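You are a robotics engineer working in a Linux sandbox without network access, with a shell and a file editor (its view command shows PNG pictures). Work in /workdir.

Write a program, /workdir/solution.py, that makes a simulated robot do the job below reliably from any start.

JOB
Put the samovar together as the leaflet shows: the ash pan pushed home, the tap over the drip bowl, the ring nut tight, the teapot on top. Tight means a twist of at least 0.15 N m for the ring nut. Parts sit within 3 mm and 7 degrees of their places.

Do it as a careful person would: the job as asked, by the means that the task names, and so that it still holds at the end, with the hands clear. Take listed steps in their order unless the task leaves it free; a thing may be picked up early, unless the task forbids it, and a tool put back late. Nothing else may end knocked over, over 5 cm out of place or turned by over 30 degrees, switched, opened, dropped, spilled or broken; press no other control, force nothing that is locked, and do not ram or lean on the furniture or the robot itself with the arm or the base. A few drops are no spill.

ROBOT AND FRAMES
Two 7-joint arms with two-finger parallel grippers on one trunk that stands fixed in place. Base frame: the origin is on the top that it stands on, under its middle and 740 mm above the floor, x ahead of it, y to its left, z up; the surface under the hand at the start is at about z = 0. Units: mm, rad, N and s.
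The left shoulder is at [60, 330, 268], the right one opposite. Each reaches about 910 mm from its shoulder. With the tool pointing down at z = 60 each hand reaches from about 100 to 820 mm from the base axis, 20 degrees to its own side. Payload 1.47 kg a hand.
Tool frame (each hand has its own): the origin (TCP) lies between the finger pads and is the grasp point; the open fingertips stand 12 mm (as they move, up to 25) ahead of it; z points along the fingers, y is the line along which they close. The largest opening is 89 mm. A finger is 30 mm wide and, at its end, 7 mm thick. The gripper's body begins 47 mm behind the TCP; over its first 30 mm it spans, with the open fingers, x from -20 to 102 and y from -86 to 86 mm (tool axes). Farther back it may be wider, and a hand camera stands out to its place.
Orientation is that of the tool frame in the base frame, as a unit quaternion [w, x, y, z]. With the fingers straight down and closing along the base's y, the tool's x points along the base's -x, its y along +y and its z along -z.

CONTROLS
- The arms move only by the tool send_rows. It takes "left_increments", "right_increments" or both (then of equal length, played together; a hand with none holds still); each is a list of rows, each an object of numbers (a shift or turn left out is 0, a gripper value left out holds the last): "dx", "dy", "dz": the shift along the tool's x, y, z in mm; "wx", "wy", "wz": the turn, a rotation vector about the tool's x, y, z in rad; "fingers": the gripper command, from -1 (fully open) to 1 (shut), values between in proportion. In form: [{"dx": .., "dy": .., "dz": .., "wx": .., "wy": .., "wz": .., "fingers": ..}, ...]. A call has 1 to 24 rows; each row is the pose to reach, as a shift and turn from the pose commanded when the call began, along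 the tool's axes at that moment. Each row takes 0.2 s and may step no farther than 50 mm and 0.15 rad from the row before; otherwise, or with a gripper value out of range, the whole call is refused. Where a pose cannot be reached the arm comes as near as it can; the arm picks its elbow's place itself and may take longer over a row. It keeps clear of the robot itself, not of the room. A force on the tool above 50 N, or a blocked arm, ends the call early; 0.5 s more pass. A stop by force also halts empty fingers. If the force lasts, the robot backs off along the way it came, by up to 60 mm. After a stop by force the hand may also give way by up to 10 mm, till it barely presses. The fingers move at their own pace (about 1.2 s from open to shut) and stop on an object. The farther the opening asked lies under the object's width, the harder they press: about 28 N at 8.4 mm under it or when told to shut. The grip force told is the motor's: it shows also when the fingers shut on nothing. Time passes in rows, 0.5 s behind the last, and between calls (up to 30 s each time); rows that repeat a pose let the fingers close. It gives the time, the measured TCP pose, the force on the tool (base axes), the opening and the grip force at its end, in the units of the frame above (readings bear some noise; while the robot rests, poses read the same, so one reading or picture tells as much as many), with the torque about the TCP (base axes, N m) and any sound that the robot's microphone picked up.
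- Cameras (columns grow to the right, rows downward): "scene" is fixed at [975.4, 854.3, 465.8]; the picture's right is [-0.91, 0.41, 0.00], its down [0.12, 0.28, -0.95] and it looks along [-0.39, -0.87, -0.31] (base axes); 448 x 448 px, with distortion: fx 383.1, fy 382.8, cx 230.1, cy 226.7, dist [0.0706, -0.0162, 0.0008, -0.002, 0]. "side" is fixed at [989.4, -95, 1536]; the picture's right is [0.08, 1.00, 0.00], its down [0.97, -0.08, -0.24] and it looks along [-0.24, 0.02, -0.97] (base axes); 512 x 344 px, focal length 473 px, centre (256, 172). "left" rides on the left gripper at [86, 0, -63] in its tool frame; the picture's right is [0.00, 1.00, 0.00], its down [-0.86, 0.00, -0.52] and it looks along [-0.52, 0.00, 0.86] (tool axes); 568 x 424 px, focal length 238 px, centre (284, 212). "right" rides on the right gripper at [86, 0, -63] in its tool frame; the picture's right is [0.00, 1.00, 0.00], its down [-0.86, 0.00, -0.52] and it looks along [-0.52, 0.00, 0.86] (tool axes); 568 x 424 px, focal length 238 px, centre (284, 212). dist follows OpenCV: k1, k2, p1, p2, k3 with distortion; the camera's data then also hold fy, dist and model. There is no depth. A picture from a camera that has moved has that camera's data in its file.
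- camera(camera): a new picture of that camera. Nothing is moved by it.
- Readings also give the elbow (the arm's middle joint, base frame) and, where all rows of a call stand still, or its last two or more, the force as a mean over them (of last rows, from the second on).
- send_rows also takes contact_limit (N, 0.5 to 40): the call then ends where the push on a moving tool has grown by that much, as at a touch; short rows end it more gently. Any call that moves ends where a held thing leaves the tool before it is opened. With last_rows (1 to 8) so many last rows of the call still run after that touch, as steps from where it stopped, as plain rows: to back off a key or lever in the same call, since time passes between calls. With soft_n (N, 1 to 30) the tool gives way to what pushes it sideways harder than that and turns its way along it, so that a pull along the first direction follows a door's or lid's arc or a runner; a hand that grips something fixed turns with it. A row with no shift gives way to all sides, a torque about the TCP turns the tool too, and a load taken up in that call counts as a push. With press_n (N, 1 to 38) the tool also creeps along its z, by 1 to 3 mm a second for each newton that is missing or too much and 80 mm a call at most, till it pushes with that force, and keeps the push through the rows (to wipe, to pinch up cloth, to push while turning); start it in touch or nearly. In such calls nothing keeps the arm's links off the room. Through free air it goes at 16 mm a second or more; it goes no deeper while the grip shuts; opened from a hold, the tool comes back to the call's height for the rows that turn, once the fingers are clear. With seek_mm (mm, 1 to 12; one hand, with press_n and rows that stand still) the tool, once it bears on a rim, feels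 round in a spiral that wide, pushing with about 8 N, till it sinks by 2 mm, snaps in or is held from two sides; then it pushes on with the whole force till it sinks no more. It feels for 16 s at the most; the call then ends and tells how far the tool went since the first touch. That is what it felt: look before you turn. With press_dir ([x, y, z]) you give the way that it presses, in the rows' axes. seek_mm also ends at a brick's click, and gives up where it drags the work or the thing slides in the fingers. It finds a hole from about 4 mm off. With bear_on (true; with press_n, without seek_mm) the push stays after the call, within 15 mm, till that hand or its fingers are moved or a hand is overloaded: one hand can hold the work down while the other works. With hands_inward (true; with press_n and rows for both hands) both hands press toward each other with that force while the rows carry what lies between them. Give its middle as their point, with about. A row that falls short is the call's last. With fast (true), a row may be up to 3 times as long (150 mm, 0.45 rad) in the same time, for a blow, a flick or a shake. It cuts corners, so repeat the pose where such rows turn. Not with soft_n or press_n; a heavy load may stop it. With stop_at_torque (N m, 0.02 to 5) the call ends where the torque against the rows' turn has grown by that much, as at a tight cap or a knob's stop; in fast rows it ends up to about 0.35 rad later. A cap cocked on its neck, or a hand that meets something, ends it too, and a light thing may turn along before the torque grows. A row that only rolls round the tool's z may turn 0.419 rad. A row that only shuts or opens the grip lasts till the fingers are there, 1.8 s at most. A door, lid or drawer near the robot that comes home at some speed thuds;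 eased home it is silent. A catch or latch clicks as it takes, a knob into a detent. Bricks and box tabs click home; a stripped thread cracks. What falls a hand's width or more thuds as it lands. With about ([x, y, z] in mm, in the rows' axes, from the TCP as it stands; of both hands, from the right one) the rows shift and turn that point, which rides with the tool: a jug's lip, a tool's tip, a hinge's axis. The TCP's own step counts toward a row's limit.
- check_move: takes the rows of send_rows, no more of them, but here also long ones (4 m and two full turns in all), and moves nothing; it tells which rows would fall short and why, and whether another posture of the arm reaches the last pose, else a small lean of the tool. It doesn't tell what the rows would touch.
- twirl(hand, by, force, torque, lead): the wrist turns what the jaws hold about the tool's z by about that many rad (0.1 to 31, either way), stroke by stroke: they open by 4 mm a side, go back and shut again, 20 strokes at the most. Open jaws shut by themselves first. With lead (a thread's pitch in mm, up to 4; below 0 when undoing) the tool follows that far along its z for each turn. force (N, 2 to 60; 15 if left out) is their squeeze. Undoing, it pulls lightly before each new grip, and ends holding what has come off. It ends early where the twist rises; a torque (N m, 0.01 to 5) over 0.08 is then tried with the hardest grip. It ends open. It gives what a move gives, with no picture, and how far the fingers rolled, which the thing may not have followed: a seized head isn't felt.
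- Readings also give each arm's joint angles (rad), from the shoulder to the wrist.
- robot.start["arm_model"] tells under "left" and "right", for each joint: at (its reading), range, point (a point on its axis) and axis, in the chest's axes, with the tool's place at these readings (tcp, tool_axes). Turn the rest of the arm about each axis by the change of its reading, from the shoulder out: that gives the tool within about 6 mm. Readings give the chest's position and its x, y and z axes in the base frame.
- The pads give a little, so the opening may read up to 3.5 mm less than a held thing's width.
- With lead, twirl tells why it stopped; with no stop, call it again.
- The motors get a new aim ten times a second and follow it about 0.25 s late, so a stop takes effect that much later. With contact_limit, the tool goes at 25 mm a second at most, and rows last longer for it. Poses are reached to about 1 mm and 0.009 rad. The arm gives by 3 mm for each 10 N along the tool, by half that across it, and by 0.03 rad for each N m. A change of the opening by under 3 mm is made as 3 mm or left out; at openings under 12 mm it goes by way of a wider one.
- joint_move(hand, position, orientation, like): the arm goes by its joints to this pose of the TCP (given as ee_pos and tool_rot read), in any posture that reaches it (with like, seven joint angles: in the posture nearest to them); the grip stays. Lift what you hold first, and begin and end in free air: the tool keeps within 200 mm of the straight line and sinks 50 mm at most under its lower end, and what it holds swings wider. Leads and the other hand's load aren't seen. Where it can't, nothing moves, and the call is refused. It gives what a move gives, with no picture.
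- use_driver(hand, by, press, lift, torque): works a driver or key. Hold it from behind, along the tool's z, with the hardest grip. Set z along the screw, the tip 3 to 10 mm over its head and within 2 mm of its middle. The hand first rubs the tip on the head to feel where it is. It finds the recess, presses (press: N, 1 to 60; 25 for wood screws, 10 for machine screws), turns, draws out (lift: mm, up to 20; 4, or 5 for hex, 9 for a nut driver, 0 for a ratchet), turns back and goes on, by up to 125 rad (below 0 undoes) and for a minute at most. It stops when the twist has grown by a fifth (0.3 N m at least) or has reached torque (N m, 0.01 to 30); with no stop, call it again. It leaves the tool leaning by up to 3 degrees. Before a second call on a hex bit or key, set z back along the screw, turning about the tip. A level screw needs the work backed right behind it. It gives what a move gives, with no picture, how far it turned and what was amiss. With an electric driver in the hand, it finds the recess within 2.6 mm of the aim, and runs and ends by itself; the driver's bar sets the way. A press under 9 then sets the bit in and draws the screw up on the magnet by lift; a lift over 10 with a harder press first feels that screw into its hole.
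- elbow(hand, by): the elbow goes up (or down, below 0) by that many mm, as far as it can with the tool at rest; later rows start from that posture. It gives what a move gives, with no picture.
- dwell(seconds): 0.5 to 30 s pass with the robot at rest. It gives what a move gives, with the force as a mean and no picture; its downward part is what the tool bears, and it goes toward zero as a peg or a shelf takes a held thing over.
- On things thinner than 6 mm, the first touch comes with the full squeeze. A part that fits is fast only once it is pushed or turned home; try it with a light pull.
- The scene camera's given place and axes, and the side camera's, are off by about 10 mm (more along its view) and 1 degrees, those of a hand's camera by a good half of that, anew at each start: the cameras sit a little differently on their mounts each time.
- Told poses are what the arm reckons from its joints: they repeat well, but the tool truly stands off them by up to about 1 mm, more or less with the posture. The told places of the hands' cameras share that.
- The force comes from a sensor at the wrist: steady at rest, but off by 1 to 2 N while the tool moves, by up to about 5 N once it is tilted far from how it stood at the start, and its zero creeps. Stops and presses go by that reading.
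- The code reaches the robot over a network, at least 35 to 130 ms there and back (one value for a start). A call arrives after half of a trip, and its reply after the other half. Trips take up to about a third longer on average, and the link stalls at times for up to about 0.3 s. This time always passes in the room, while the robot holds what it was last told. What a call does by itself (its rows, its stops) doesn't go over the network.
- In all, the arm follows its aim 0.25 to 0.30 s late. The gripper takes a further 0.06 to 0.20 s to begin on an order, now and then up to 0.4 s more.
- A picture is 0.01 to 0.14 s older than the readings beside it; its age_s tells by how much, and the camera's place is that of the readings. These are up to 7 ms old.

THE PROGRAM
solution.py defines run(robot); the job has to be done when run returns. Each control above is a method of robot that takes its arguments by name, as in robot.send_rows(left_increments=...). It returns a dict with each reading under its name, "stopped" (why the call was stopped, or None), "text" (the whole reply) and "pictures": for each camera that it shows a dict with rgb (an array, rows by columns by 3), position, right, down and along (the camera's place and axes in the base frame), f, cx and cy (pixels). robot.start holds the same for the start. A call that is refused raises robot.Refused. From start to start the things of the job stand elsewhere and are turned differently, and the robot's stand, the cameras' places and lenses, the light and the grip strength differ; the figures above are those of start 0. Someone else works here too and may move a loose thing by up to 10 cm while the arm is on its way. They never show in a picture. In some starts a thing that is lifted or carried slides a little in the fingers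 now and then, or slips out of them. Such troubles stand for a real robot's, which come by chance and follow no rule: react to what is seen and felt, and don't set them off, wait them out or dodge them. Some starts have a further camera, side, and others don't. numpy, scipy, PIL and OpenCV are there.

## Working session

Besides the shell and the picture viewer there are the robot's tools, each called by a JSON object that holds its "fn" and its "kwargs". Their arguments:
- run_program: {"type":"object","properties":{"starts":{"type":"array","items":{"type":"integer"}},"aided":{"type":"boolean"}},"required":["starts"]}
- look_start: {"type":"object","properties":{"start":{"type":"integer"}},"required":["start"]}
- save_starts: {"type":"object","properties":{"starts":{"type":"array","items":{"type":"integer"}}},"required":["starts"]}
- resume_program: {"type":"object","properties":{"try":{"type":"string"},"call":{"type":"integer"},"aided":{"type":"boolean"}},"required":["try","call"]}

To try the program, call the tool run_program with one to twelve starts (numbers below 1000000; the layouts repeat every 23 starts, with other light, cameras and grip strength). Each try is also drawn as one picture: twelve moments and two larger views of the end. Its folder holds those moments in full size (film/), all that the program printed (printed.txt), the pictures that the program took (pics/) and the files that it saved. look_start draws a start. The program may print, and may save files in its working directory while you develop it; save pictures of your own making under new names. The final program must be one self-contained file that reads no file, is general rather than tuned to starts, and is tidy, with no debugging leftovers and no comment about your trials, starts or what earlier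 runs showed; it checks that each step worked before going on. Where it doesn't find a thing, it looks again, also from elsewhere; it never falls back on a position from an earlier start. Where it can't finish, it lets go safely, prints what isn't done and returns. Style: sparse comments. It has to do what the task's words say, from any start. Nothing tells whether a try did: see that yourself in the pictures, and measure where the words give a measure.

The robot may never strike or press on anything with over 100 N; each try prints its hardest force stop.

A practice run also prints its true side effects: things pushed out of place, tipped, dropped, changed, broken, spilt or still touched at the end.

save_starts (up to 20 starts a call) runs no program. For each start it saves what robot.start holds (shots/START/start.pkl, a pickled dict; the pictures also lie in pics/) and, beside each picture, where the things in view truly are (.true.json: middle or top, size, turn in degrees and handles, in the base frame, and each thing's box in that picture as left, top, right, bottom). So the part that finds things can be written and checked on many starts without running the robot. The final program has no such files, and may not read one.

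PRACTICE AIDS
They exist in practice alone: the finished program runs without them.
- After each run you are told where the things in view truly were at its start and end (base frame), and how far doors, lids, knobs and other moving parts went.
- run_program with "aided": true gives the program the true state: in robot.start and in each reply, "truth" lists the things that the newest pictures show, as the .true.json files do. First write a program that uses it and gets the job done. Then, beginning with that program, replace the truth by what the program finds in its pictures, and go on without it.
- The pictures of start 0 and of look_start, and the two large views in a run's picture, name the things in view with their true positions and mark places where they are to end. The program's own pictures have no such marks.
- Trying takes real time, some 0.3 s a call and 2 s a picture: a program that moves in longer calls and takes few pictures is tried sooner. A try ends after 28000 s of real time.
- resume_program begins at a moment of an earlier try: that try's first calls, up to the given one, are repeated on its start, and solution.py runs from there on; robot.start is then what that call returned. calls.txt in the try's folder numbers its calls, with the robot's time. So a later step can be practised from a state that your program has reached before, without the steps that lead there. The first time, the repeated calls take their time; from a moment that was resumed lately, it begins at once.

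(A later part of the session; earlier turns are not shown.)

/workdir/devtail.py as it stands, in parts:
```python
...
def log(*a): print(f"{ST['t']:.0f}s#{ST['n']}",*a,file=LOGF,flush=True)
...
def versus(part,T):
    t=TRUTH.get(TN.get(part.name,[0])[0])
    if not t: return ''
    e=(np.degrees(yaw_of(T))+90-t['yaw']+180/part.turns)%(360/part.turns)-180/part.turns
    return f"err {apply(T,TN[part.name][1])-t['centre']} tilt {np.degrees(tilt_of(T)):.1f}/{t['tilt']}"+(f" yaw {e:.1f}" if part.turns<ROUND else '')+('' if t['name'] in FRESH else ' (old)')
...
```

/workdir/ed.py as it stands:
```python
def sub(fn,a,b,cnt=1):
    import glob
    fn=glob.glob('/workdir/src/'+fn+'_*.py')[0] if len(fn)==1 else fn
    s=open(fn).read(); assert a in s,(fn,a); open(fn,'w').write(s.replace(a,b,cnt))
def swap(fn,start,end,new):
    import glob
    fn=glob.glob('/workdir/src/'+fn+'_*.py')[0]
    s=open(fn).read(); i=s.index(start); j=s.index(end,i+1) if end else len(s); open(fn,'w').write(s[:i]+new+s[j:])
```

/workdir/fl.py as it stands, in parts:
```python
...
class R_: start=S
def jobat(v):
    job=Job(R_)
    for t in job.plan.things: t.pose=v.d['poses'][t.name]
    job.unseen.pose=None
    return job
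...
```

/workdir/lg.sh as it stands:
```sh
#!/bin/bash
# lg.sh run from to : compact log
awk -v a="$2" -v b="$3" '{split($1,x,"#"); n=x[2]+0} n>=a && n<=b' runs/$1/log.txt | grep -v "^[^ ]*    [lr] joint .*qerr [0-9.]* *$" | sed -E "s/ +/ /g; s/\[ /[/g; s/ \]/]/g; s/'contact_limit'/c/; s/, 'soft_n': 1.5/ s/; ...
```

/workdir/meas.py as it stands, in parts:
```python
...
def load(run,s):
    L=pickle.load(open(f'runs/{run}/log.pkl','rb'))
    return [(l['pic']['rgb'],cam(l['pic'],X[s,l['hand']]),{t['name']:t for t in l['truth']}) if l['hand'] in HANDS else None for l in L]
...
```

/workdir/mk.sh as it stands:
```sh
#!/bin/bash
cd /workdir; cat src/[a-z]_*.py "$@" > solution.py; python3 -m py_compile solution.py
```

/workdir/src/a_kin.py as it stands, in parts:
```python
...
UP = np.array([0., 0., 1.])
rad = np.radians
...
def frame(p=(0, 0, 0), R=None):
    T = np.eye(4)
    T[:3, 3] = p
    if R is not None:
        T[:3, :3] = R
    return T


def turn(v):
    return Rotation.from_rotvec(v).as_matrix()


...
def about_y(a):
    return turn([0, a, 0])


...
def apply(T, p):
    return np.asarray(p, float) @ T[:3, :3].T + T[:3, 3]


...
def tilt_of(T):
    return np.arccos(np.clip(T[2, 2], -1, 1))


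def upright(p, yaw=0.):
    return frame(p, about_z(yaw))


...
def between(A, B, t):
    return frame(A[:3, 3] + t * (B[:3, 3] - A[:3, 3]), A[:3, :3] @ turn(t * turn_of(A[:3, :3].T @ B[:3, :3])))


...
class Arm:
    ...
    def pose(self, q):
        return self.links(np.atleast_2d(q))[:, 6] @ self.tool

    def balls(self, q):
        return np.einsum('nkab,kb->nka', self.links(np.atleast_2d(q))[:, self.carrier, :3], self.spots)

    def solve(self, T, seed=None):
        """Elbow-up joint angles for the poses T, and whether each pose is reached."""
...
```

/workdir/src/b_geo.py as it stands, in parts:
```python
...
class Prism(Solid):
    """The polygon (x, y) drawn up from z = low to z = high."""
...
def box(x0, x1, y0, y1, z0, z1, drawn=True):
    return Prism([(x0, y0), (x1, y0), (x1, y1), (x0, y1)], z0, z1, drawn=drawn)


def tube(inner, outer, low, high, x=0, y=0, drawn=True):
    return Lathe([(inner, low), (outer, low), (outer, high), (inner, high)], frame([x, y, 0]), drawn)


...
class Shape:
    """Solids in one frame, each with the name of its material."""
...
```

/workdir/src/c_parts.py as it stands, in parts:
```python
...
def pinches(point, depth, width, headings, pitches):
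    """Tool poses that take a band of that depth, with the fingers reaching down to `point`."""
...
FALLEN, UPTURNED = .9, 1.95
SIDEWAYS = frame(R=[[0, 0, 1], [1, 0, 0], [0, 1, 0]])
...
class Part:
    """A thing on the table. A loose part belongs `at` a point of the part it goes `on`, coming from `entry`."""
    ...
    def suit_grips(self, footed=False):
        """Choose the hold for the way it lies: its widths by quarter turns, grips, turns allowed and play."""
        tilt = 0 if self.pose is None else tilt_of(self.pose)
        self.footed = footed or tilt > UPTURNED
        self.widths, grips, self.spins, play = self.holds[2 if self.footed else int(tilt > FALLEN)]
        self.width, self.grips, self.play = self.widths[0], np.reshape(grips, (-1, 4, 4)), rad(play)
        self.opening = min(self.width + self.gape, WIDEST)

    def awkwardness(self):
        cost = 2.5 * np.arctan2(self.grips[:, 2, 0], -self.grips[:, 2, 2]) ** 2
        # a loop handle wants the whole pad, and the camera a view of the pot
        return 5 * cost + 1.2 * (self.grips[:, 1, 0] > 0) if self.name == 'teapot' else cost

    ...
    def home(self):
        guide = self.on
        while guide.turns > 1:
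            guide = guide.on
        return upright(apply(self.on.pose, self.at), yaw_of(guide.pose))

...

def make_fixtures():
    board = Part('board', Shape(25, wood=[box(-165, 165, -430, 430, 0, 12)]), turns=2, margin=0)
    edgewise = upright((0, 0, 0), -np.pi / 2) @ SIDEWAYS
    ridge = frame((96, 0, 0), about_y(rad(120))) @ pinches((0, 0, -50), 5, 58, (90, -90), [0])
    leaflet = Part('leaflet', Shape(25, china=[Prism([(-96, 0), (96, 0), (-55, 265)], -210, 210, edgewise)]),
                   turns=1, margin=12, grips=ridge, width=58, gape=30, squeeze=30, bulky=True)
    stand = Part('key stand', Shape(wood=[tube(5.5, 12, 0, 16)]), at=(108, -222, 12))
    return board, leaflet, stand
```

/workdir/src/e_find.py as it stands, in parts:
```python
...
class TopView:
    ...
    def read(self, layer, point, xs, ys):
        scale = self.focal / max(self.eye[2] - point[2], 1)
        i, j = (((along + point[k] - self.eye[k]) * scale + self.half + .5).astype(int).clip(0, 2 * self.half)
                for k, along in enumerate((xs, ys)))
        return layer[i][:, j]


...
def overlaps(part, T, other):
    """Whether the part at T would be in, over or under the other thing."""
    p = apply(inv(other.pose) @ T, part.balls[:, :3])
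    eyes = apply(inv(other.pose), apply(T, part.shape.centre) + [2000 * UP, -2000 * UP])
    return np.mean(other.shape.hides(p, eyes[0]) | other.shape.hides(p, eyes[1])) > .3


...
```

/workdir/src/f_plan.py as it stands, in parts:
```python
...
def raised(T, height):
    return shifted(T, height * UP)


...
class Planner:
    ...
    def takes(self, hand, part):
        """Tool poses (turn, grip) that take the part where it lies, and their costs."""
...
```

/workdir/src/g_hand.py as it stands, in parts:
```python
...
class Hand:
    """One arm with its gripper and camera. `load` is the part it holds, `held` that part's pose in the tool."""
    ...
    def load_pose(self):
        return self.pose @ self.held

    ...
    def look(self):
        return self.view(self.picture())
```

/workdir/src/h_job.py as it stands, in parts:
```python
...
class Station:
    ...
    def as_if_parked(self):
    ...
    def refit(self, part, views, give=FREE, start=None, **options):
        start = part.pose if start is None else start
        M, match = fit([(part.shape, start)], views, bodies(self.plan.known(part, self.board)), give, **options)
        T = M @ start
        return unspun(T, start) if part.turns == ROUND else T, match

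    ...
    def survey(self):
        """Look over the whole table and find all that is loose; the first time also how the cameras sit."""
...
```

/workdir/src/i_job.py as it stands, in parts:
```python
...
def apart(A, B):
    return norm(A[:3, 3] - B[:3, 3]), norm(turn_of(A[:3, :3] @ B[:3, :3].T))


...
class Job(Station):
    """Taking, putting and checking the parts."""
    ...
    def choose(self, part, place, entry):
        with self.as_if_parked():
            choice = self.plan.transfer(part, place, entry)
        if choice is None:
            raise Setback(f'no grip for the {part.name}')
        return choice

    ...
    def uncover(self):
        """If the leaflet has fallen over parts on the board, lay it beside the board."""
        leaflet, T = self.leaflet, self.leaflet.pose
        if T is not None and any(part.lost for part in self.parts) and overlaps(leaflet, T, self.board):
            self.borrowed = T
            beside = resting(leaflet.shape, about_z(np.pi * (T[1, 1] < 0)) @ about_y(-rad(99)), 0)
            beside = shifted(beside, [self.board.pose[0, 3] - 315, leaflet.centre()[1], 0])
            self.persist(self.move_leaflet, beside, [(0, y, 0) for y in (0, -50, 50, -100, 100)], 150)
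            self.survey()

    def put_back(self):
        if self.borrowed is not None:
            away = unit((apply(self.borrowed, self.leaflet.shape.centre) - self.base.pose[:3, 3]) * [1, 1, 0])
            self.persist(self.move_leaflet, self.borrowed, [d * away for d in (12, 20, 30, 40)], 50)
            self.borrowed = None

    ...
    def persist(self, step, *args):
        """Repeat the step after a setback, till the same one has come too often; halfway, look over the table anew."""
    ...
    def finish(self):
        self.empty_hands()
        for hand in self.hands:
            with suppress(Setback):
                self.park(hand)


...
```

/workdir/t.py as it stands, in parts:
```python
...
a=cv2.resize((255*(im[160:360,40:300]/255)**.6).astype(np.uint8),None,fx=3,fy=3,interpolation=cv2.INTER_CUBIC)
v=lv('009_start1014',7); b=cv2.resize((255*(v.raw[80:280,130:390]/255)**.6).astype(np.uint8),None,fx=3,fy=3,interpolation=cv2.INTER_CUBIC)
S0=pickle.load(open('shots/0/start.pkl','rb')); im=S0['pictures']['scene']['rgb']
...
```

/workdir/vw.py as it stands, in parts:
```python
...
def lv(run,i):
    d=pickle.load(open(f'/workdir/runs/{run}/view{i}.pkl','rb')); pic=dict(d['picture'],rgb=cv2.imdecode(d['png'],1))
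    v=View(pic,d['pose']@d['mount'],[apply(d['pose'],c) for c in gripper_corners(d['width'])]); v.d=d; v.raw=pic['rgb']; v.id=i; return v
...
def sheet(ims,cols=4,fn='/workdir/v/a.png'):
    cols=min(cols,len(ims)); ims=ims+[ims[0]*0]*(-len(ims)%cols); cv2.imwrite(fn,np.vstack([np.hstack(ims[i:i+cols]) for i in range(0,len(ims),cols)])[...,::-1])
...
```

```bash
cd /workdir; ./lg.sh 027_start8006 30 101 200 | head -90
```

```text
58s#39 found board [630.4 -24.3 -0.] yaw -0 tilt 0 
58s#39 found leaflet [636.7 -191.8 150.4] yaw 53 tilt 109 err [-0.1 -0.8 -0.4] tilt 108.8/108 yaw 3.7
58s#39 found base [600.7 -24.7 12.] yaw 0 tilt 0 err [-0.1 0.4 0.] tilt 0.0/0 yaw 0.1
58s#39 found ash pan [702.8 111.7 12.] yaw 95 tilt 0 err [0.2 0.1 -0.] tilt 0.0/0 yaw -0.7
58s#39 found drip bowl [802.6 73.3 9.1] yaw -0 tilt 26 err [1.6 0.2 0.5] tilt 25.9/27
58s#39 found sealing ring [475.1 10.3 12.] yaw -0 tilt 0 err [0.1 0.3 0.] tilt 0.0/0
58s#39 found tank NONE
58s#39 found tap key [771.6 -56.3 12.] yaw 131 tilt 0 err [0.6 0.7 0.] tilt 0.0/0 yaw 0.3
58s#39 found tank lid [540.7 330.4 12.] yaw -0 tilt 0 err [0.7 0.4 0.] tilt 0.0/0 yaw -0.0
58s#39 found ring nut [475.4 9.5 24.7] yaw -173 tilt 179 err [-218.5 354.4 -5.3] tilt 178.9/0
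58s#39 found crown [647.1 -555.6 0.] yaw 2 tilt 0 err [0.1 -0.6 0.] tilt 0.0/0
58s#39 found teapot [530.5 160.2 12.] yaw 0 tilt 0 err [0.5 -0.8 0.] tilt 0.0/0 yaw 0.0
58s#39 found infuser [669.8 301.5 12.] yaw 0 tilt 0 err [0.8 0.5 0.] tilt 0.0/0
58s#39 found teapot lid [801.9 293.7 10.3] yaw 0 tilt 29 err [1.4 -0.2 1.] tilt 29.4/27
58s#39 move_leaflet 
58s#39 set_aside leaflet 
58s#39 take leaflet 
58s#39 inspect leaflet right 
93s#43 settle leaflet [32, 33] m=0.60 [635.9 -193.5 152.8] err [-0.8 -2.1 1.2] tilt 109.2/108 yaw 3.0
97s#45 r [0 0 0] at [616.7 -208.6 284.1] F [-0.2 0. 0.1] w 88.7 0.0 
97s#46 settle leaflet [32, 33, 34] m=0.55 [636.8 -193.3 153.4] err [-0.7 -1.4 2.] tilt 109.1/108 yaw 2.6
97s#46 fit leaflet [34] m=0.58 [636.4 -192.4 155.2] err [-0.5 -0.9 3.6] tilt 109.2/108 yaw 3.5
97s#46 grasp leaflet right 
101s#47 r [0.2 -0.9 34.4] {c: 8} at [613.7 -214. 249.6] F [-0.4 -0.3 0.2] w 88.7 0.0 
103s#48 r [0.3 -0.4 34.4] {c: 6} at [611. -218.8 215.8] F [-0.3 -0.2 0.1] w 88.7 0.1 
105s#49 r [0 0 0] at [611.8 -218.6 218.8] F [-0.4 0.5 4.5] w 53.2 27.9 
107s#50 r [4.6 29.2 -147.2] {c: 25} at [611.1 -219.2 252.7] F [-0.1 0.2 0.] w 23.6 0.0 STOP5 the held thing left the t 
109s#51 r [0 0 0] at [611.1 -219.4 252.5] F [-0.1 0. 0.1] w 68.0 0.0 
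110s#52 r [-0. 0. -25.] at [613.1 -215.3 277.1] F [0. 0.2 -0.1] w 68.0 0.0 
112s#53 r [0. -0. -45.] at [618.3 -208.5 321.5] F [-0.1 -0.1 0.2] w 68.0 0.0 
112s#53 SETBACK set_aside the leaflet slipped out
112s#53 move_leaflet 
112s#53 survey 
113s#54 l [0 0 0] at [310.8 458.9 517.9] F [0.1 0. -0.2] w 88.7 0.0 
114s#55 r [0 0 0] at [618.2 -208.1 321.5] F [-0.3 -0.2 0.1] w 88.7 0.0 
160s#89 found board [630.4 -24.3 -0.] yaw -0 tilt 0 
160s#89 found leaflet [629. -191.1 150.] yaw 54 tilt 109 err [-0.9 -1.1 -0.3] tilt 108.6/108 yaw 5.4
160s#89 found base [600.7 -24.7 12.] yaw 0 tilt 0 err [-0.1 0.4 0.] tilt 0.0/0 yaw 0.1
160s#89 found ash pan [702.8 111.4 12.] yaw 95 tilt 0 err [0.1 -0.1 0.] tilt 0.0/0 yaw -0.7
160s#89 found drip bowl [802.3 72.8 9.7] yaw -0 tilt 26 err [1.3 -0.2 1.1] tilt 26.1/27
160s#89 found sealing ring [475. 10.3 12.] yaw -0 tilt 0 err [0. 0.3 0.] tilt 0.0/0
160s#89 found tank NONE
160s#89 found tap key [771.3 -56.5 12.] yaw 131 tilt 0 err [0.3 0.5 0.] tilt 0.0/0 yaw -0.0
160s#89 found tank lid [540.7 330.2 12.] yaw 0 tilt 0 err [0.7 0.2 0.] tilt 0.0/0 yaw 0.1
160s#89 found ring nut NONE
160s#89 found crown [646.7 -555.1 0.] yaw 2 tilt 0 err [-0.3 -0.1 0.] tilt 0.0/0
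160s#89 found teapot [530.5 160. 12.] yaw 0 tilt 0 err [0.5 -1. -0.] tilt 0.0/0 yaw 0.0
160s#89 found infuser [669.8 301.2 12.] yaw -0 tilt 0 err [0.8 0.2 0.] tilt 0.0/0
160s#89 found teapot lid [802. 293.5 10.] yaw 0 tilt 29 err [1.5 -0.5 0.8] tilt 29.2/27
160s#89 set_aside leaflet 
160s#89 take leaflet 
160s#89 inspect leaflet right 
197s#93 settle leaflet [51, 52] m=0.56 [630.4 -189.8 147.8] err [-0.2 -0.1 -0.4] tilt 107.7/108 yaw 5.1
197s#93 SETBACK take no clear way for the arm
197s#93 move_leaflet 
197s#93 set_aside leaflet 
197s#93 take leaflet 
197s#93 inspect leaflet right 
197s#93 settle leaflet [] m=0.00 [630.4 -189.8 147.8] err [-0.2 -0.1 -0.4] tilt 107.7/108 yaw 5.1
197s#93 SETBACK inspect the leaflet is not where it was
197s#93 move_leaflet 
197s#93 survey 
209s#94 l [0 0 0] at [310.2 459.9 517.4] F [0.2 -0.4 0.] w 88.7 0.0 
210s#95 r [0 0 0] at [281.8 -282.4 370.6] F [-0.1 -0.6 0.2] w 88.7 0.1 
210s#95 SETBACK survey no clear way for the arm
210s#95 move_leaflet 
210s#95 survey 
212s#96 l [0 0 0] at [310.2 459.9 517.4] F [0.3 -0.4 0.] w 88.7 0.1 
214s#97 r [0 0 0] at [281.8 -282.4 370.6] F [-0.1 -0.6 0.2] w 88.7 0.1 
214s#97 SETBACK survey no clear way for the arm
214s#97 survey 
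216s#98 l [0 0 0] at [310.2 459.9 517.4] F [0.3 -0.4 0.1] w 88.7 0.1 
217s#99 r [0 0 0] at [281.8 -282.4 370.6] F [-0.1 -0.7 0.1] w 88.7 0.0 
217s#99 SETBACK survey no clear way for the arm
217s#99 move_leaflet 
217s#99 survey 
220s#100 l [0 0 0] at [310.2 459.9 517.4] F [0.3 -0.5 0.] w 88.7 0.0 
221s#101 r [0 0 0] at [281.8 -282.4 370.6] F [0. -0.5 0.2] w 88.7 0.1 
221s#101 SETBACK survey no clear way for the arm
221s#101 REL ash pan [101.8 136.7 0.] yaw -264.0 tilt 0
221s#101 REL drip bowl [199.9 98. -3.3] yaw 80.0 tilt 27
221s#101 REL sealing ring [-125.8 35. 0.] yaw -193.0 tilt 0
221s#101 REL tank [-11.8 -211.4 -0.] yaw 24.0 tilt 0
221s#101 REL tap key [170.2 -32. 0.] yaw -49.0 tilt 0
221s#101 REL tank lid [-60.8 355. 0.] yaw 0.0 tilt 0
221s#101 REL ring nut [93.2 -320. 0.] yaw -185.0 tilt 0
221s#101 REL crown [46.2 -530. -12.] yaw 19.0 tilt 0
221s#101 REL teapot [-70.8 186. 0.] yaw 0.0 tilt 0
221s#101 REL infuser [68.2 326. 0.] yaw -155.0 tilt 0
221s#101 REL teapot lid [200.4 319. -3.2] yaw -152.0 tilt 27
```

```bash
cd /workdir; export OMP_NUM_THREADS=1 OPENBLAS_NUM_THREADS=1; grep -E "#(9[0-5]) " runs/027_start8006/log.txt | grep -E " r " | cut -c1-220; tail -12 runs/027_start8006/calls.txt | cut -c1-330; sed -n 85,164p src/a_kin.py
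```

```text
192s#90    r joint   at [ 527.3 -281.8  483.6] F [-0.3 -0.2  0.2] w 88.7 0.1  qerr 0.05  
197s#92    r joint   at [ 281.8 -282.4  370.7] F [ 0.  -0.6  0.1] w 88.7 0.0  qerr 2.26  
210s#95    r send_ [0 0 0]  at [ 281.8 -282.4  370.6] F [-0.1 -0.6  0.2] w 88.7 0.1   
90 192.2 s joint_move
91 192.3 s camera
92 197.1 s joint_move
93 197.2 s camera
94 208.8 s send_rows
95 209.8 s send_rows
96 212.4 s send_rows
97 213.5 s send_rows
98 216.1 s send_rows
99 217.2 s send_rows
100 219.8 s send_rows
101 220.9 s send_rows
def hand_axes(heading, pitch):
    """Tool axes with the camera toward `heading` and the fingers leaning that way by `pitch`."""
    return about_z(heading) @ about_y(-pitch) @ np.diag([1., -1., -1.])


def between(A, B, t):
    return frame(A[:3, 3] + t * (B[:3, 3] - A[:3, 3]), A[:3, :3] @ turn(t * turn_of(A[:3, :3].T @ B[:3, :3])))


# ---------------------------------------------------------------- arms

# link, place on the upstretched arm (x, z from the shoulder), radius
ARM_BALLS = [(2, 0, 90, 60), (2, 0, 150, 60), (2, 10, 200, 60), (2, 30, 245, 64), (2, 52, 293, 76), (3, 0, 320, 66),
             (4, -25, 390, 60), (4, -25, 460, 60), (4, -25, 530, 60), (4, -25, 590, 64), (4, -25, 636, 72),
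             (5, -101, 620, 58), (5, -101, 675, 54), (5, -101, 722, 48)]


class Arm:
    """Batched kinematics of one arm."""

    def __init__(self, model, chest):
        self.limits = np.array(model['range'])
        self.origin = np.array(model['at'])
        self.axis = unit(np.array(model['axis']) @ chest[:3, :3].T)
        self.point = apply(chest, model['point'])
        u, _, v = np.linalg.svd(np.array(model['tool_axes']).T)
        self.tool = chest @ frame(model['tcp'], u @ v)
        self.cross = np.array([np.cross(np.eye(3), a) for a in self.axis])
        self.shoulder = self.point[0]
        self.sense = np.sign(self.axis[0, 2])
        straight = self.links(np.zeros((1, 7)))[0]
        self.carrier = [link for link, *_ in ARM_BALLS]
        self.radii = np.array([r for *_, r in ARM_BALLS])
        self.spots = np.array([[*apply(inv(straight[link]), self.shoulder + (x, 0, z)), 1]
                               for link, x, z, _ in ARM_BALLS])

    def links(self, q):
        d = q - self.origin
        M = np.zeros(d.shape + (4, 4))
        M[..., :3, :3] = (np.eye(3) + np.sin(d)[..., None, None] * self.cross
                          + (1 - np.cos(d))[..., None, None] * (self.cross @ self.cross))
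        M[..., :3, 3] = self.point - np.einsum('njab,jb->nja', M[..., :3, :3], self.point)
        M[..., 3, 3] = 1
        for j in range(1, 7):
            M[:, j] = M[:, j - 1] @ M[:, j]
        return M

    def pose(self, q):
        return self.links(np.atleast_2d(q))[:, 6] @ self.tool

    def balls(self, q):
        return np.einsum('nkab,kb->nka', self.links(np.atleast_2d(q))[:, self.carrier, :3], self.spots)

    def solve(self, T, seed=None):
        """Elbow-up joint angles for the poses T, and whether each pose is reached."""
        T = np.asarray(T).reshape(-1, 4, 4)
        if seed is None:
            w = T[:, :3, 3] - 247 * T[:, :3, 2] - self.shoulder
            q = np.tile([0., 0.2, 0., 1.6, 0., 1.2, 0.], (len(T), 1))
            q[:, 0] = self.sense * np.arctan2(w[:, 1], w[:, 0])
            D = self.pose(q)[:, :3, :3].transpose(0, 2, 1) @ T[:, :3, :3]
            q[:, 6] = self.sense * np.arctan2(D[:, 1, 0] - D[:, 0, 1], D[:, 0, 0] + D[:, 1, 1])
        else:
            q = np.array(np.broadcast_to(seed, (len(T), 7)), float)
        ease = np.diag([0, 0, 2., 0, .25, 0, 0])
        for _ in range(22):
            M = self.links(q)
            now = M[:, 6] @ self.tool
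            a = np.einsum('njab,jb->nja', M[..., :3, :3], self.axis)
            p = np.einsum('njab,jb->nja', M[..., :3, :3], self.point) + M[..., :3, 3]
            J = np.concatenate([np.cross(a, now[:, None, :3, 3] - p), 200 * a], 2)
            e = np.c_[T[:, :3, 3] - now[:, :3, 3], 200 * turn_of(T[:, :3, :3] @ now[:, :3, :3].transpose(0, 2, 1))]
            miss = norm(e, axis=1)
            H = J @ J.transpose(0, 2, 1) + ease + (.2 + 15 * miss)[:, None, None] * np.eye(7)
            step = np.linalg.solve(H, J @ e[..., None] - (q @ ease)[..., None])[..., 0]
            q += step / np.maximum(1, abs(step).max(1, keepdims=True) / .5)
            q[:, :6] = np.clip(q[:, :6], self.limits[:6, 0] + .05, self.limits[:6, 1] - .05)
            q[:, 3] = np.maximum(q[:, 3], .5)
        q[:, 6] = wrap(q[:, 6])
        return q, (miss < 1) & (abs(q[:, 6]) < self.limits[6, 1] - .08)
```

```bash
cd /workdir; export OMP_NUM_THREADS=1 OPENBLAS_NUM_THREADS=1; cat runs/0{17,20,21,22,25}*/log.txt | grep -o "qerr [0-9.]*" | awk '{n++; if($2>0.3) print $2}END{print n}' | sort -n | tr '\n' ' '; grep -E "qerr (0\.[5-9]|[1-9])" runs/0{17,20,21,22,25}*/log.txt | cut -c1-170; cat runs/0{17,20,21,22,25}*/log.txt | grep -c "no clear way"; cat > t3.py <<'E'
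exec(open('fl.py').read().split("if __name__")[0])
np.set_printoptions(precision=2)
v=lv('027_start8006',52); job=jobat(v); h=job.hands[1]; T=v.d['pose']; print(T)
q,ok=h.arm.solve(T); print(q,ok,h.arm.limits.T,h.rest)
q0=h.arm.solve(lv('027_start8006',51).d['pose'])[0]; print(q0)
b=h.arm.balls(q)[0]; print(b.round())
E
python3 t3.py
```

```text
0.31 0.31 0.31 0.32 0.32 0.33 0.34 0.38 0.38 0.38 0.39 0.42 0.47 6269 0
[[   0.5    -0.      0.87  281.3 ]
 [   0.     -1.     -0.   -282.59]
 [   0.87    0.     -0.5   370.66]
 [   0.      0.      0.      1.  ]]
[[ 0.47 -1.91  0.13  3.04 -0.35  1.08  0.5 ]] [ True] [[-3.05 -2.02 -3.05 -0.05 -3.05 -1.66 -3.05]
 [ 3.05  2.06  3.05  3.16  3.05  3.11  3.05]] [-0.48 -0.44  0.    1.59 -0.    1.99 -0.48]
[[ 0.12 -0.2   0.    1.61 -0.04  1.41  0.12]]
[[ -16. -369.  238.]
 [ -66. -394.  217.]
 [-111. -416.  210.]
 [-156. -436.  213.]
 [-204. -458.  218.]
 [-206. -450.  277.]
 [-162. -423.  329.]
 [-106. -393.  360.]
 [ -50. -363.  390.]
 [  -2. -338.  416.]
 [  34. -318.  436.]
 [  54. -282.  501.]
 [ 101. -282.  474.]
 [ 142. -282.  450.]]
```

```bash
cd /workdir; export OMP_NUM_THREADS=1 OPENBLAS_NUM_THREADS=1; cat > t3.py <<'E'
exec(open('vw.py').read())
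ims=[]
for i in (32,33,52,34):
    v=lv('027_start8006',i); ims.append(cv2.resize((255*(v.raw/255)**.6).astype(np.uint8),None,fx=1.3,fy=1.3))
sheet(ims,2)
E
python3 t3.py
```

```text
(no output)
```

View /workdir/v/a.png

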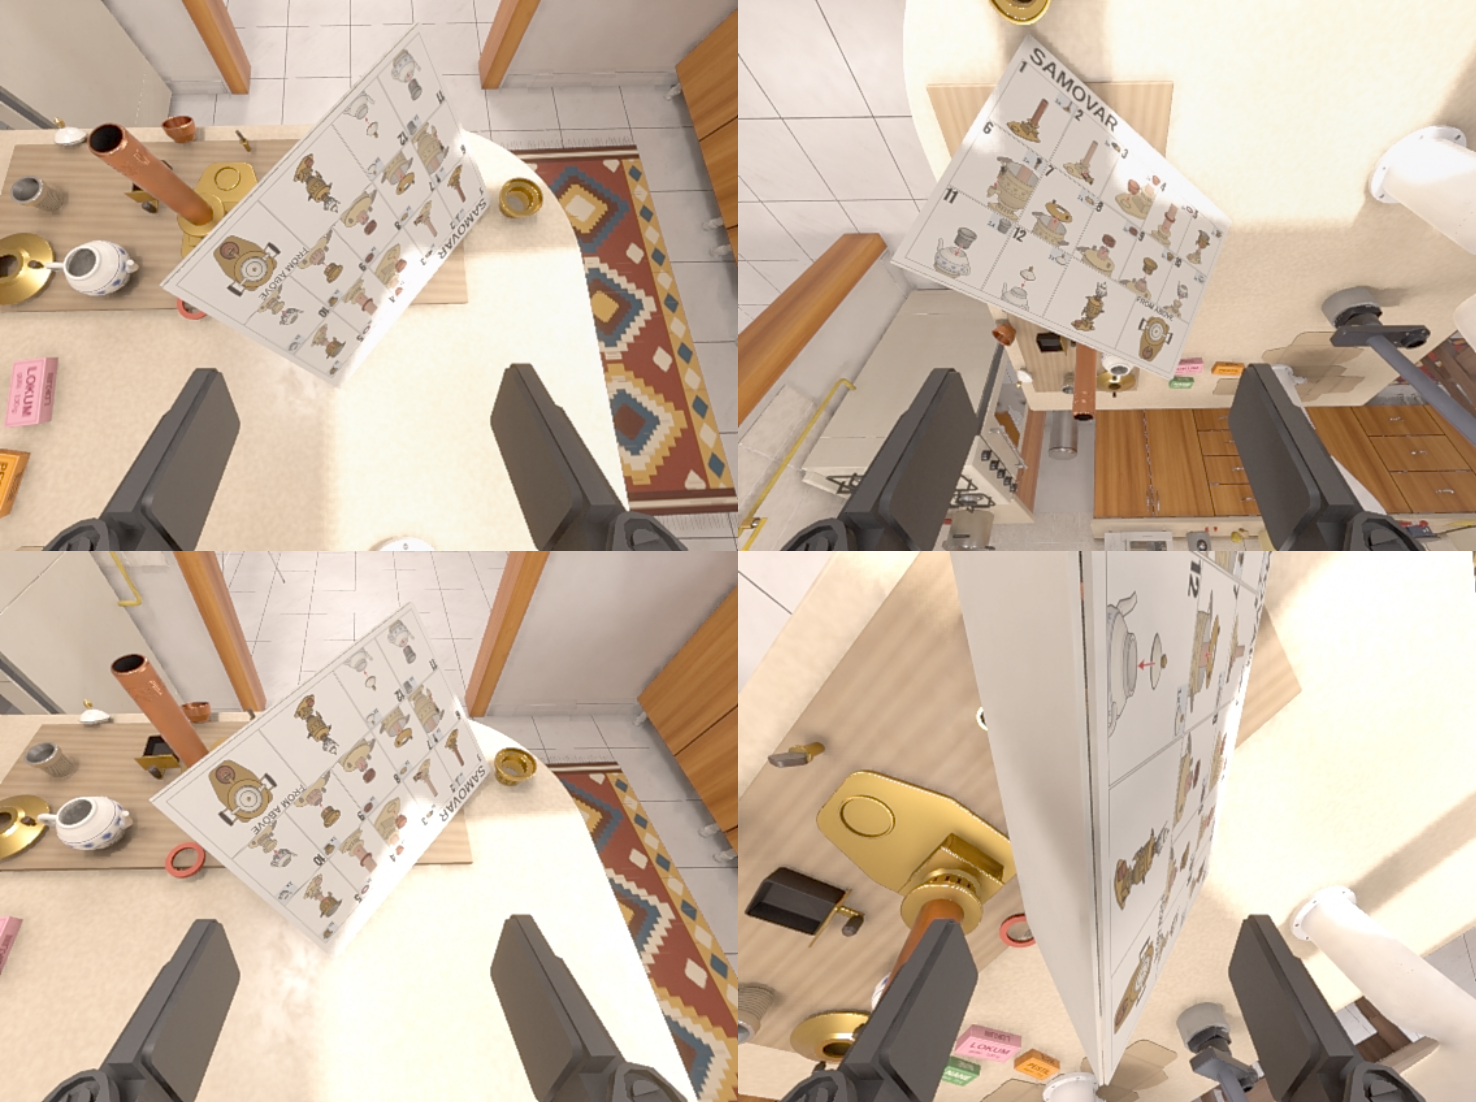

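```bash
cd /workdir; export OMP_NUM_THREADS=1 OPENBLAS_NUM_THREADS=1; cat > e1.py <<'E'
from ed import *
swap('c',"def make_fixtures","@@@@",'') if 0 else None
swap('c',"def make_fixtures",None,'''def make_leaflet():
    """Two panels at an angle, with ribs between them; it is taken by its face, at either open end."""
    edgewise, corners = upright((0, 0, 0), -np.pi / 2) @ SIDEWAYS, np.array([(-96, 0), (96, 0), (-55, 265)])
    panels = [(-96, 0), (96, 0), (93.7, 4), (-96, 4)], [(96, 0), (-55, 265), (-58.5, 263), (91.4, 0)]
    face = frame((94, 0, 0), about_y(rad(-30)))
    grips = [face @ frame((0, 0, 78), turn(np.array([-end * np.pi / 2, 0, 0]))) @ G for end in (1, -1)
             for G in pinches((0, 0, 178), 30, 4, (90, -90), (-30, -15, 0, 15, 30))]
    shape = Shape(25, china=[Prism(panel, -210, 210, edgewise) for panel in panels]
                  + [Prism(corners * .97 + [0, 3], -160, 160, edgewise, drawn=False)])
    return Part('leaflet', shape, turns=1, margin=12, grips=grips, width=4, gape=30, bulky=True)


def make_fixtures():
    board = Part('board', Shape(25, wood=[box(-165, 165, -430, 430, 0, 12)]), turns=2, margin=0)
    stand = Part('key stand', Shape(wood=[tube(5.5, 12, 0, 16)]), at=(108, -222, 12))
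    return board, make_leaflet(), stand
''')
sub('a',"return q, (miss < 1) & (abs(q[:, 6])","return q, (miss < 1) & (q[:, 3] < 2.8) & (abs(q[:, 6])")
E
python3 e1.py; cat > t3.py <<'E'
exec(open('fl.py').read().split("if __name__")[0])
views,poses,T=survey('009_start1014'); job=Job(R_); job.unseen.pose=None
for t in job.plan.things: t.pose=poses.get(t.name)
job.stand.pose=job.board.pose@frame(job.stand.at)
job.tank.pose=job.nut.pose=None; job.tank.lost=True
L=job.leaflet; L.pose=pickle.load(open('lpose.pkl','rb')); L.suit_grips()
print(job.refit(L,views))
print(L.grips[[2,7,12],:3,:].round(2)*10,L.awkwardness())
with job.as_if_parked():
    for h in job.hands:
        T,c=job.plan.takes(h,L); print(h.name,c-L.awkwardness(),T[0,[2,12],:3,3],T[0,[2,12],:3,2]*10)
def sa(s,p,T):
    h,G,g=s.choose(p,T,0*UP); print(h.name,G[:3,3],G[:3,2]*10,G[:3,0]*10)
    print('move to',apply(T,p.shape.centre)); p.pose=raised(T,6)
Job.set_aside=sa; Job.survey=lambda s:None
job.uncover()
for p in job.parts: p.pose=p.home(); p.placed=True
job.put_back(); print(apart(L.pose,pickle.load(open('lpose.pkl','rb'))))
E
python3 t3.py
```

```text
(array([[  -0.2,   -0.8,   -0.6,  636.2],
       [  -0.2,    0.7,   -0.7, -193.4],
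       [   0.9,   -0. ,   -0.3,  150.8],
       [   0. ,    0. ,    0. ,    1. ]]), np.float64(0.500487271828413))
[[[    5.      8.7     0.    550. ]
  [    0.     -0.    -10.   2025.6]
  [   -8.7     5.     -0.    675.5]]

 [[   -5.     -8.7     0.    550. ]
  [   -0.     -0.    -10.   2025.6]
  [    8.7    -5.     -0.    675.5]]

 [[   -5.      8.7     0.    550. ]
  [    0.     -0.     10.  -2025.6]
  [    8.7     5.     -0.    675.5]]] [11.   8.4  6.2  4.3  2.7  2.7  4.3  6.2  8.4 11.   2.7  4.3  6.2  8.4 11.  11.   8.4  6.2  4.3  2.7]
left [[0.3 0.2 inf 1.3 inf inf 1.  inf 0.3 0.4 inf inf inf inf inf inf inf inf inf inf]] [[ 428.9 -120.6  171.6]
 [ 734.5 -385.9  189.9]] [[ 7.5 -6.5  0.5]
 [-7.5  6.5 -0.5]]
right [[0.5 0.5 0.6 0.8 inf inf 0.7 0.5 0.5 0.5 inf inf inf inf inf inf inf inf inf inf]] [[ 428.9 -120.6  171.6]
 [ 734.5 -385.9  189.9]] [[ 7.5 -6.5  0.5]
 [-7.5  6.5 -0.5]]
right [ 425.5 -119.5  169.9] [ 8.3 -5.   2.4] [-2.  -6.7 -7.1]
move to [ 315.  -288.1   76.1]
right [368.4 -82.2 145.8] [ 2.  -9.7  1.6] [-7.5 -2.6 -6.1]
move to [ 552.5 -307.8   76.1]
(np.float64(50.01930697546727), np.float64(0.17572394547005243))
```

```bash
cd /workdir; python3 - <<'E'
from ed import *
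sub('c',"(90, -90), (-30, -15, 0, 15, 30))]\n    shape = Shape(25","(90, -90), (-15, 0, 15))]\n    shape = Shape(25")
E
cat > devlf.py <<'E'

_bring=Hand.bring
def bring(s,T,pace,**k):
    if s.load and s.load.name=='leaflet':
        A=s.load_pose(); n=int(apart(A,T)[0]//50)+1
        for i in range(n):
            r=_bring(s,between(A,T,(i+1)/n),pace,**k)
            d=s.robot.dwell(seconds=.5); log('    TORQUE',d[s.name+'_force'],d[s.name+'_wrist_torque']); s.look(); o=ST['job'].hands[s is ST['job'].hands[0]]; o.look(); log('    TRUE',TRUTH.get('samovar leaflet'),versus(s.load,s.load_pose()))
            if not r: break
        return r
    return _bring(s,T,pace,**k)
Hand.bring=bring
TRIES=2
def _run(robot):
    job=Job(robot)
    try: job.persist(job.survey); job.uncover()
    except Setback as e: print(e)
    job.finish()
E
./mk.sh devtail.py devlf.py
```

```text
(no output)
```

{"fn": "run_program", "kwargs": {"starts": [8006], "aided": true}}

```text
start 8006: the program ran to its end; ended at 89 s after 40 calls; force stops 0; side effects: none; picture: runs/028_start8006/film.png
truly, at the start (base frame, mm): samovar base middle [643.0, -25.0, 140.0], turned 90.0 degrees; ash pan middle [686.0, 110.0, 29.0], turned -174.0 degrees; drip bowl middle [808.0, 73.0, 23.0], turned 170.0 degrees; sealing ring middle [475.0, 10.0, 16.0], turned -103.0 degrees; samovar tank middle [612.0, -225.0, 71.0], turned 113.0 degrees; tap key middle [771.0, -57.0, 38.0], turned 41.0 degrees; tank lid middle [540.0, 330.0, 27.0], turned 90.0 degrees; samovar crown middle [647.0, -555.0, 20.0], turned 109.0 degrees; small teapot middle [530.0, 161.0, 45.0], turned 90.0 degrees; tea infuser middle [669.0, 301.0, 35.0], turned -65.0 degrees; teapot lid middle [811.0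, 294.0, 28.0], turned -62.0 degrees; ring nut middle [694.0, -345.0, 21.0], turned -95.0 degrees; samovar leaflet middle [556.0, -287.0, 108.0], turned 139.0 degrees; turkish delight box middle [336.0, 260.0, 11.0], turned -174.0 degrees; fruit leather pack middle [205.0, 280.0, 9.0], turned 172.0 degrees; dried mint box middle [330.0, 360.0, 9.0], turned 175.0 degrees
truly, at the end (base frame, mm): samovar base middle [643.0, -25.0, 140.0], turned 90.0 degrees; ash pan middle [686.0, 110.0, 29.0], turned -174.0 degrees; drip bowl middle [808.0, 73.0, 23.0], turned 170.0 degrees; sealing ring middle [475.0, 10.0, 16.0], turned -103.0 degrees; samovar tank middle [612.0, -225.0, 71.0], turned 113.0 degrees; tap key middle [771.0, -57.0, 38.0], turned 41.0 degrees; tank lid middle [540.0, 330.0, 27.0], turned 90.0 degrees; samovar crown middle [647.0, -555.0, 20.0], turned 109.0 degrees; small teapot middle [530.0, 161.0, 45.0], turned 90.0 degrees; tea infuser middle [669.0, 301.0, 35.0], turned -65.0 degrees; teapot lid middle [811.0, 294.0, 28.0], turned -62.0 degrees; ring nut middle [694.0, -345.0, 21.0], turned -95.0 degrees
```

```bash
cd /workdir; ./lg.sh 028_start8006 30 101 200 | head -50; cat runs/028_start8006/printed.txt
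```

```text
57s#39 found board [630.3 -24.6 -0.] yaw -0 tilt 0 
57s#39 found leaflet [636.6 -192.4 151.4] yaw 52 tilt 109 err [-0.3 -1.1 0.5] tilt 108.9/108 yaw 3.1
57s#39 found base [600.4 -25. 12.] yaw 0 tilt 0 err [-0.4 0.2 0.] tilt 0.0/0 yaw 0.3
57s#39 found ash pan [702.7 111.2 12.] yaw 95 tilt 0 err [0.1 -0.3 0.] tilt 0.0/0 yaw -0.7
57s#39 found drip bowl [802.7 72.9 8.9] yaw -2 tilt 23 err [1. -0.3 0.6] tilt 23.3/27
57s#39 found sealing ring [474.8 10.2 12.] yaw -0 tilt 0 err [-0.2 0.2 0.] tilt 0.0/0
57s#39 found tank [842.6 -234.7 18.4] yaw 1 tilt 39 err [243.1 27.6 -3.] tilt 38.9/0 yaw -21.9
57s#39 found tap key [771.2 -56.7 12.] yaw 131 tilt 0 err [0.2 0.3 0.] tilt 0.0/0 yaw -0.4
57s#39 found tank lid [540.6 330.1 12.] yaw -0 tilt 0 err [0.6 0.1 0.] tilt 0.0/0 yaw -0.3
57s#39 found ring nut [475.2 9.6 24.9] yaw 169 tilt 178 err [-218.7 354.4 -5.1] tilt 178.5/0
57s#39 found crown [647.2 -555.4 0.] yaw -0 tilt 0 err [0.2 -0.4 0.] tilt 0.0/0
57s#39 found teapot [530.4 160. 12.] yaw 0 tilt 0 err [0.4 -1. 0.] tilt 0.0/0 yaw 0.1
57s#39 found infuser [669.9 301.1 12.] yaw -1 tilt 0 err [0.9 0.1 0.] tilt 0.0/0
57s#39 found teapot lid [802. 293.3 9.7] yaw 0 tilt 30 err [1.7 -0.6 0.4] tilt 29.7/27
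89s#40 REL ash pan [101.8 136.7 0.] yaw -264.0 tilt 0
89s#40 REL drip bowl [199.9 98. -3.3] yaw 80.0 tilt 27
89s#40 REL sealing ring [-125.8 35. 0.] yaw -193.0 tilt 0
89s#40 REL tank [-10. -209. 0.] yaw 23.0 tilt 0
89s#40 REL tap key [170.2 -32. 0.] yaw -49.0 tilt 0
89s#40 REL tank lid [-60.8 355. 0.] yaw 0.0 tilt 0
89s#40 REL ring nut [93.2 -320. 0.] yaw -185.0 tilt 0
89s#40 REL crown [46.2 -530. -12.] yaw 19.0 tilt 0
89s#40 REL teapot [-70.8 186. 0.] yaw 0.0 tilt 0
89s#40 REL infuser [68.2 326. 0.] yaw -155.0 tilt 0
89s#40 REL teapot lid [200.4 319. -3.2] yaw -152.0 tilt 27
89s#40 END None
```

```bash
cd /workdir; python3 - <<'E'
from ed import *
sub('i',"if T is not None and any(part.lost for part in self.parts) and overlaps(leaflet, T, self.board):","if T is not None and tilt_of(T) > FALLEN and overlaps(leaflet, T, self.board):")
sub('i',"If the leaflet has fallen over parts on the board, lay it beside the board.","If the leaflet has fallen over the board and what is on it, lay it beside the board.")
E
./mk.sh devtail.py devlf.py
```

```text
(no output)
```

{"fn": "run_program", "kwargs": {"starts": [8006], "aided": true}}

```text
start 8006: the program ran to its end; ended at 244 s after 141 calls; force stops 0; side effects: none; picture: runs/029_start8006/film.png
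truly, at the start (base frame, mm): samovar base middle [643.0, -25.0, 140.0], turned 90.0 degrees; ash pan middle [686.0, 110.0, 29.0], turned -174.0 degrees; drip bowl middle [808.0, 73.0, 23.0], turned 170.0 degrees; sealing ring middle [475.0, 10.0, 16.0], turned -103.0 degrees; samovar tank middle [612.0, -225.0, 71.0], turned 113.0 degrees; tap key middle [771.0, -57.0, 38.0], turned 41.0 degrees; tank lid middle [540.0, 330.0, 27.0], turned 90.0 degrees; samovar crown middle [647.0, -555.0, 20.0], turned 109.0 degrees; small teapot middle [530.0, 161.0, 45.0], turned 90.0 degrees; tea infuser middle [669.0, 301.0, 35.0], turned -65.0 degrees; teapot lid middle [811.0, 294.0, 28.0], turned -62.0 degrees; ring nut middle [694.0, -345.0, 21.0], turned -95.0 degrees; samovar leaflet middle [556.0, -287.0, 108.0], turned 139.0 degrees; turkish delight box middle [336.0, 260.0, 11.0], turned -174.0 degrees; fruit leather pack middle [205.0, 280.0, 9.0], turned 172.0 degrees; dried mint box middle [330.0, 360.0, 9.0], turned 175.0 degrees
truly, at the end (base frame, mm): samovar base middle [643.0, -25.0, 140.0], turned 90.0 degrees; ash pan middle [686.0, 110.0, 29.0], turned -174.0 degrees; drip bowl middle [808.0, 73.0, 23.0], turned 170.0 degrees; sealing ring middle [475.0, 10.0, 16.0], turned -103.0 degrees; samovar tank middle [612.0, -225.0, 71.0], turned 113.0 degrees; tap key middle [771.0, -57.0, 38.0], turned 41.0 degrees; tank lid middle [540.0, 330.0, 27.0], turned 90.0 degrees; samovar crown middle [647.0, -555.0, 20.0], turned 109.0 degrees; small teapot middle [530.0, 161.0, 45.0], turned 90.0 degrees; tea infuser middle [669.0, 301.0, 35.0], turned -65.0 degrees; teapot lid middle [811.0, 294.0, 28.0], turned -62.0 degrees; ring nut middle [694.0,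 -345.0, 21.0], turned -95.0 degrees
```

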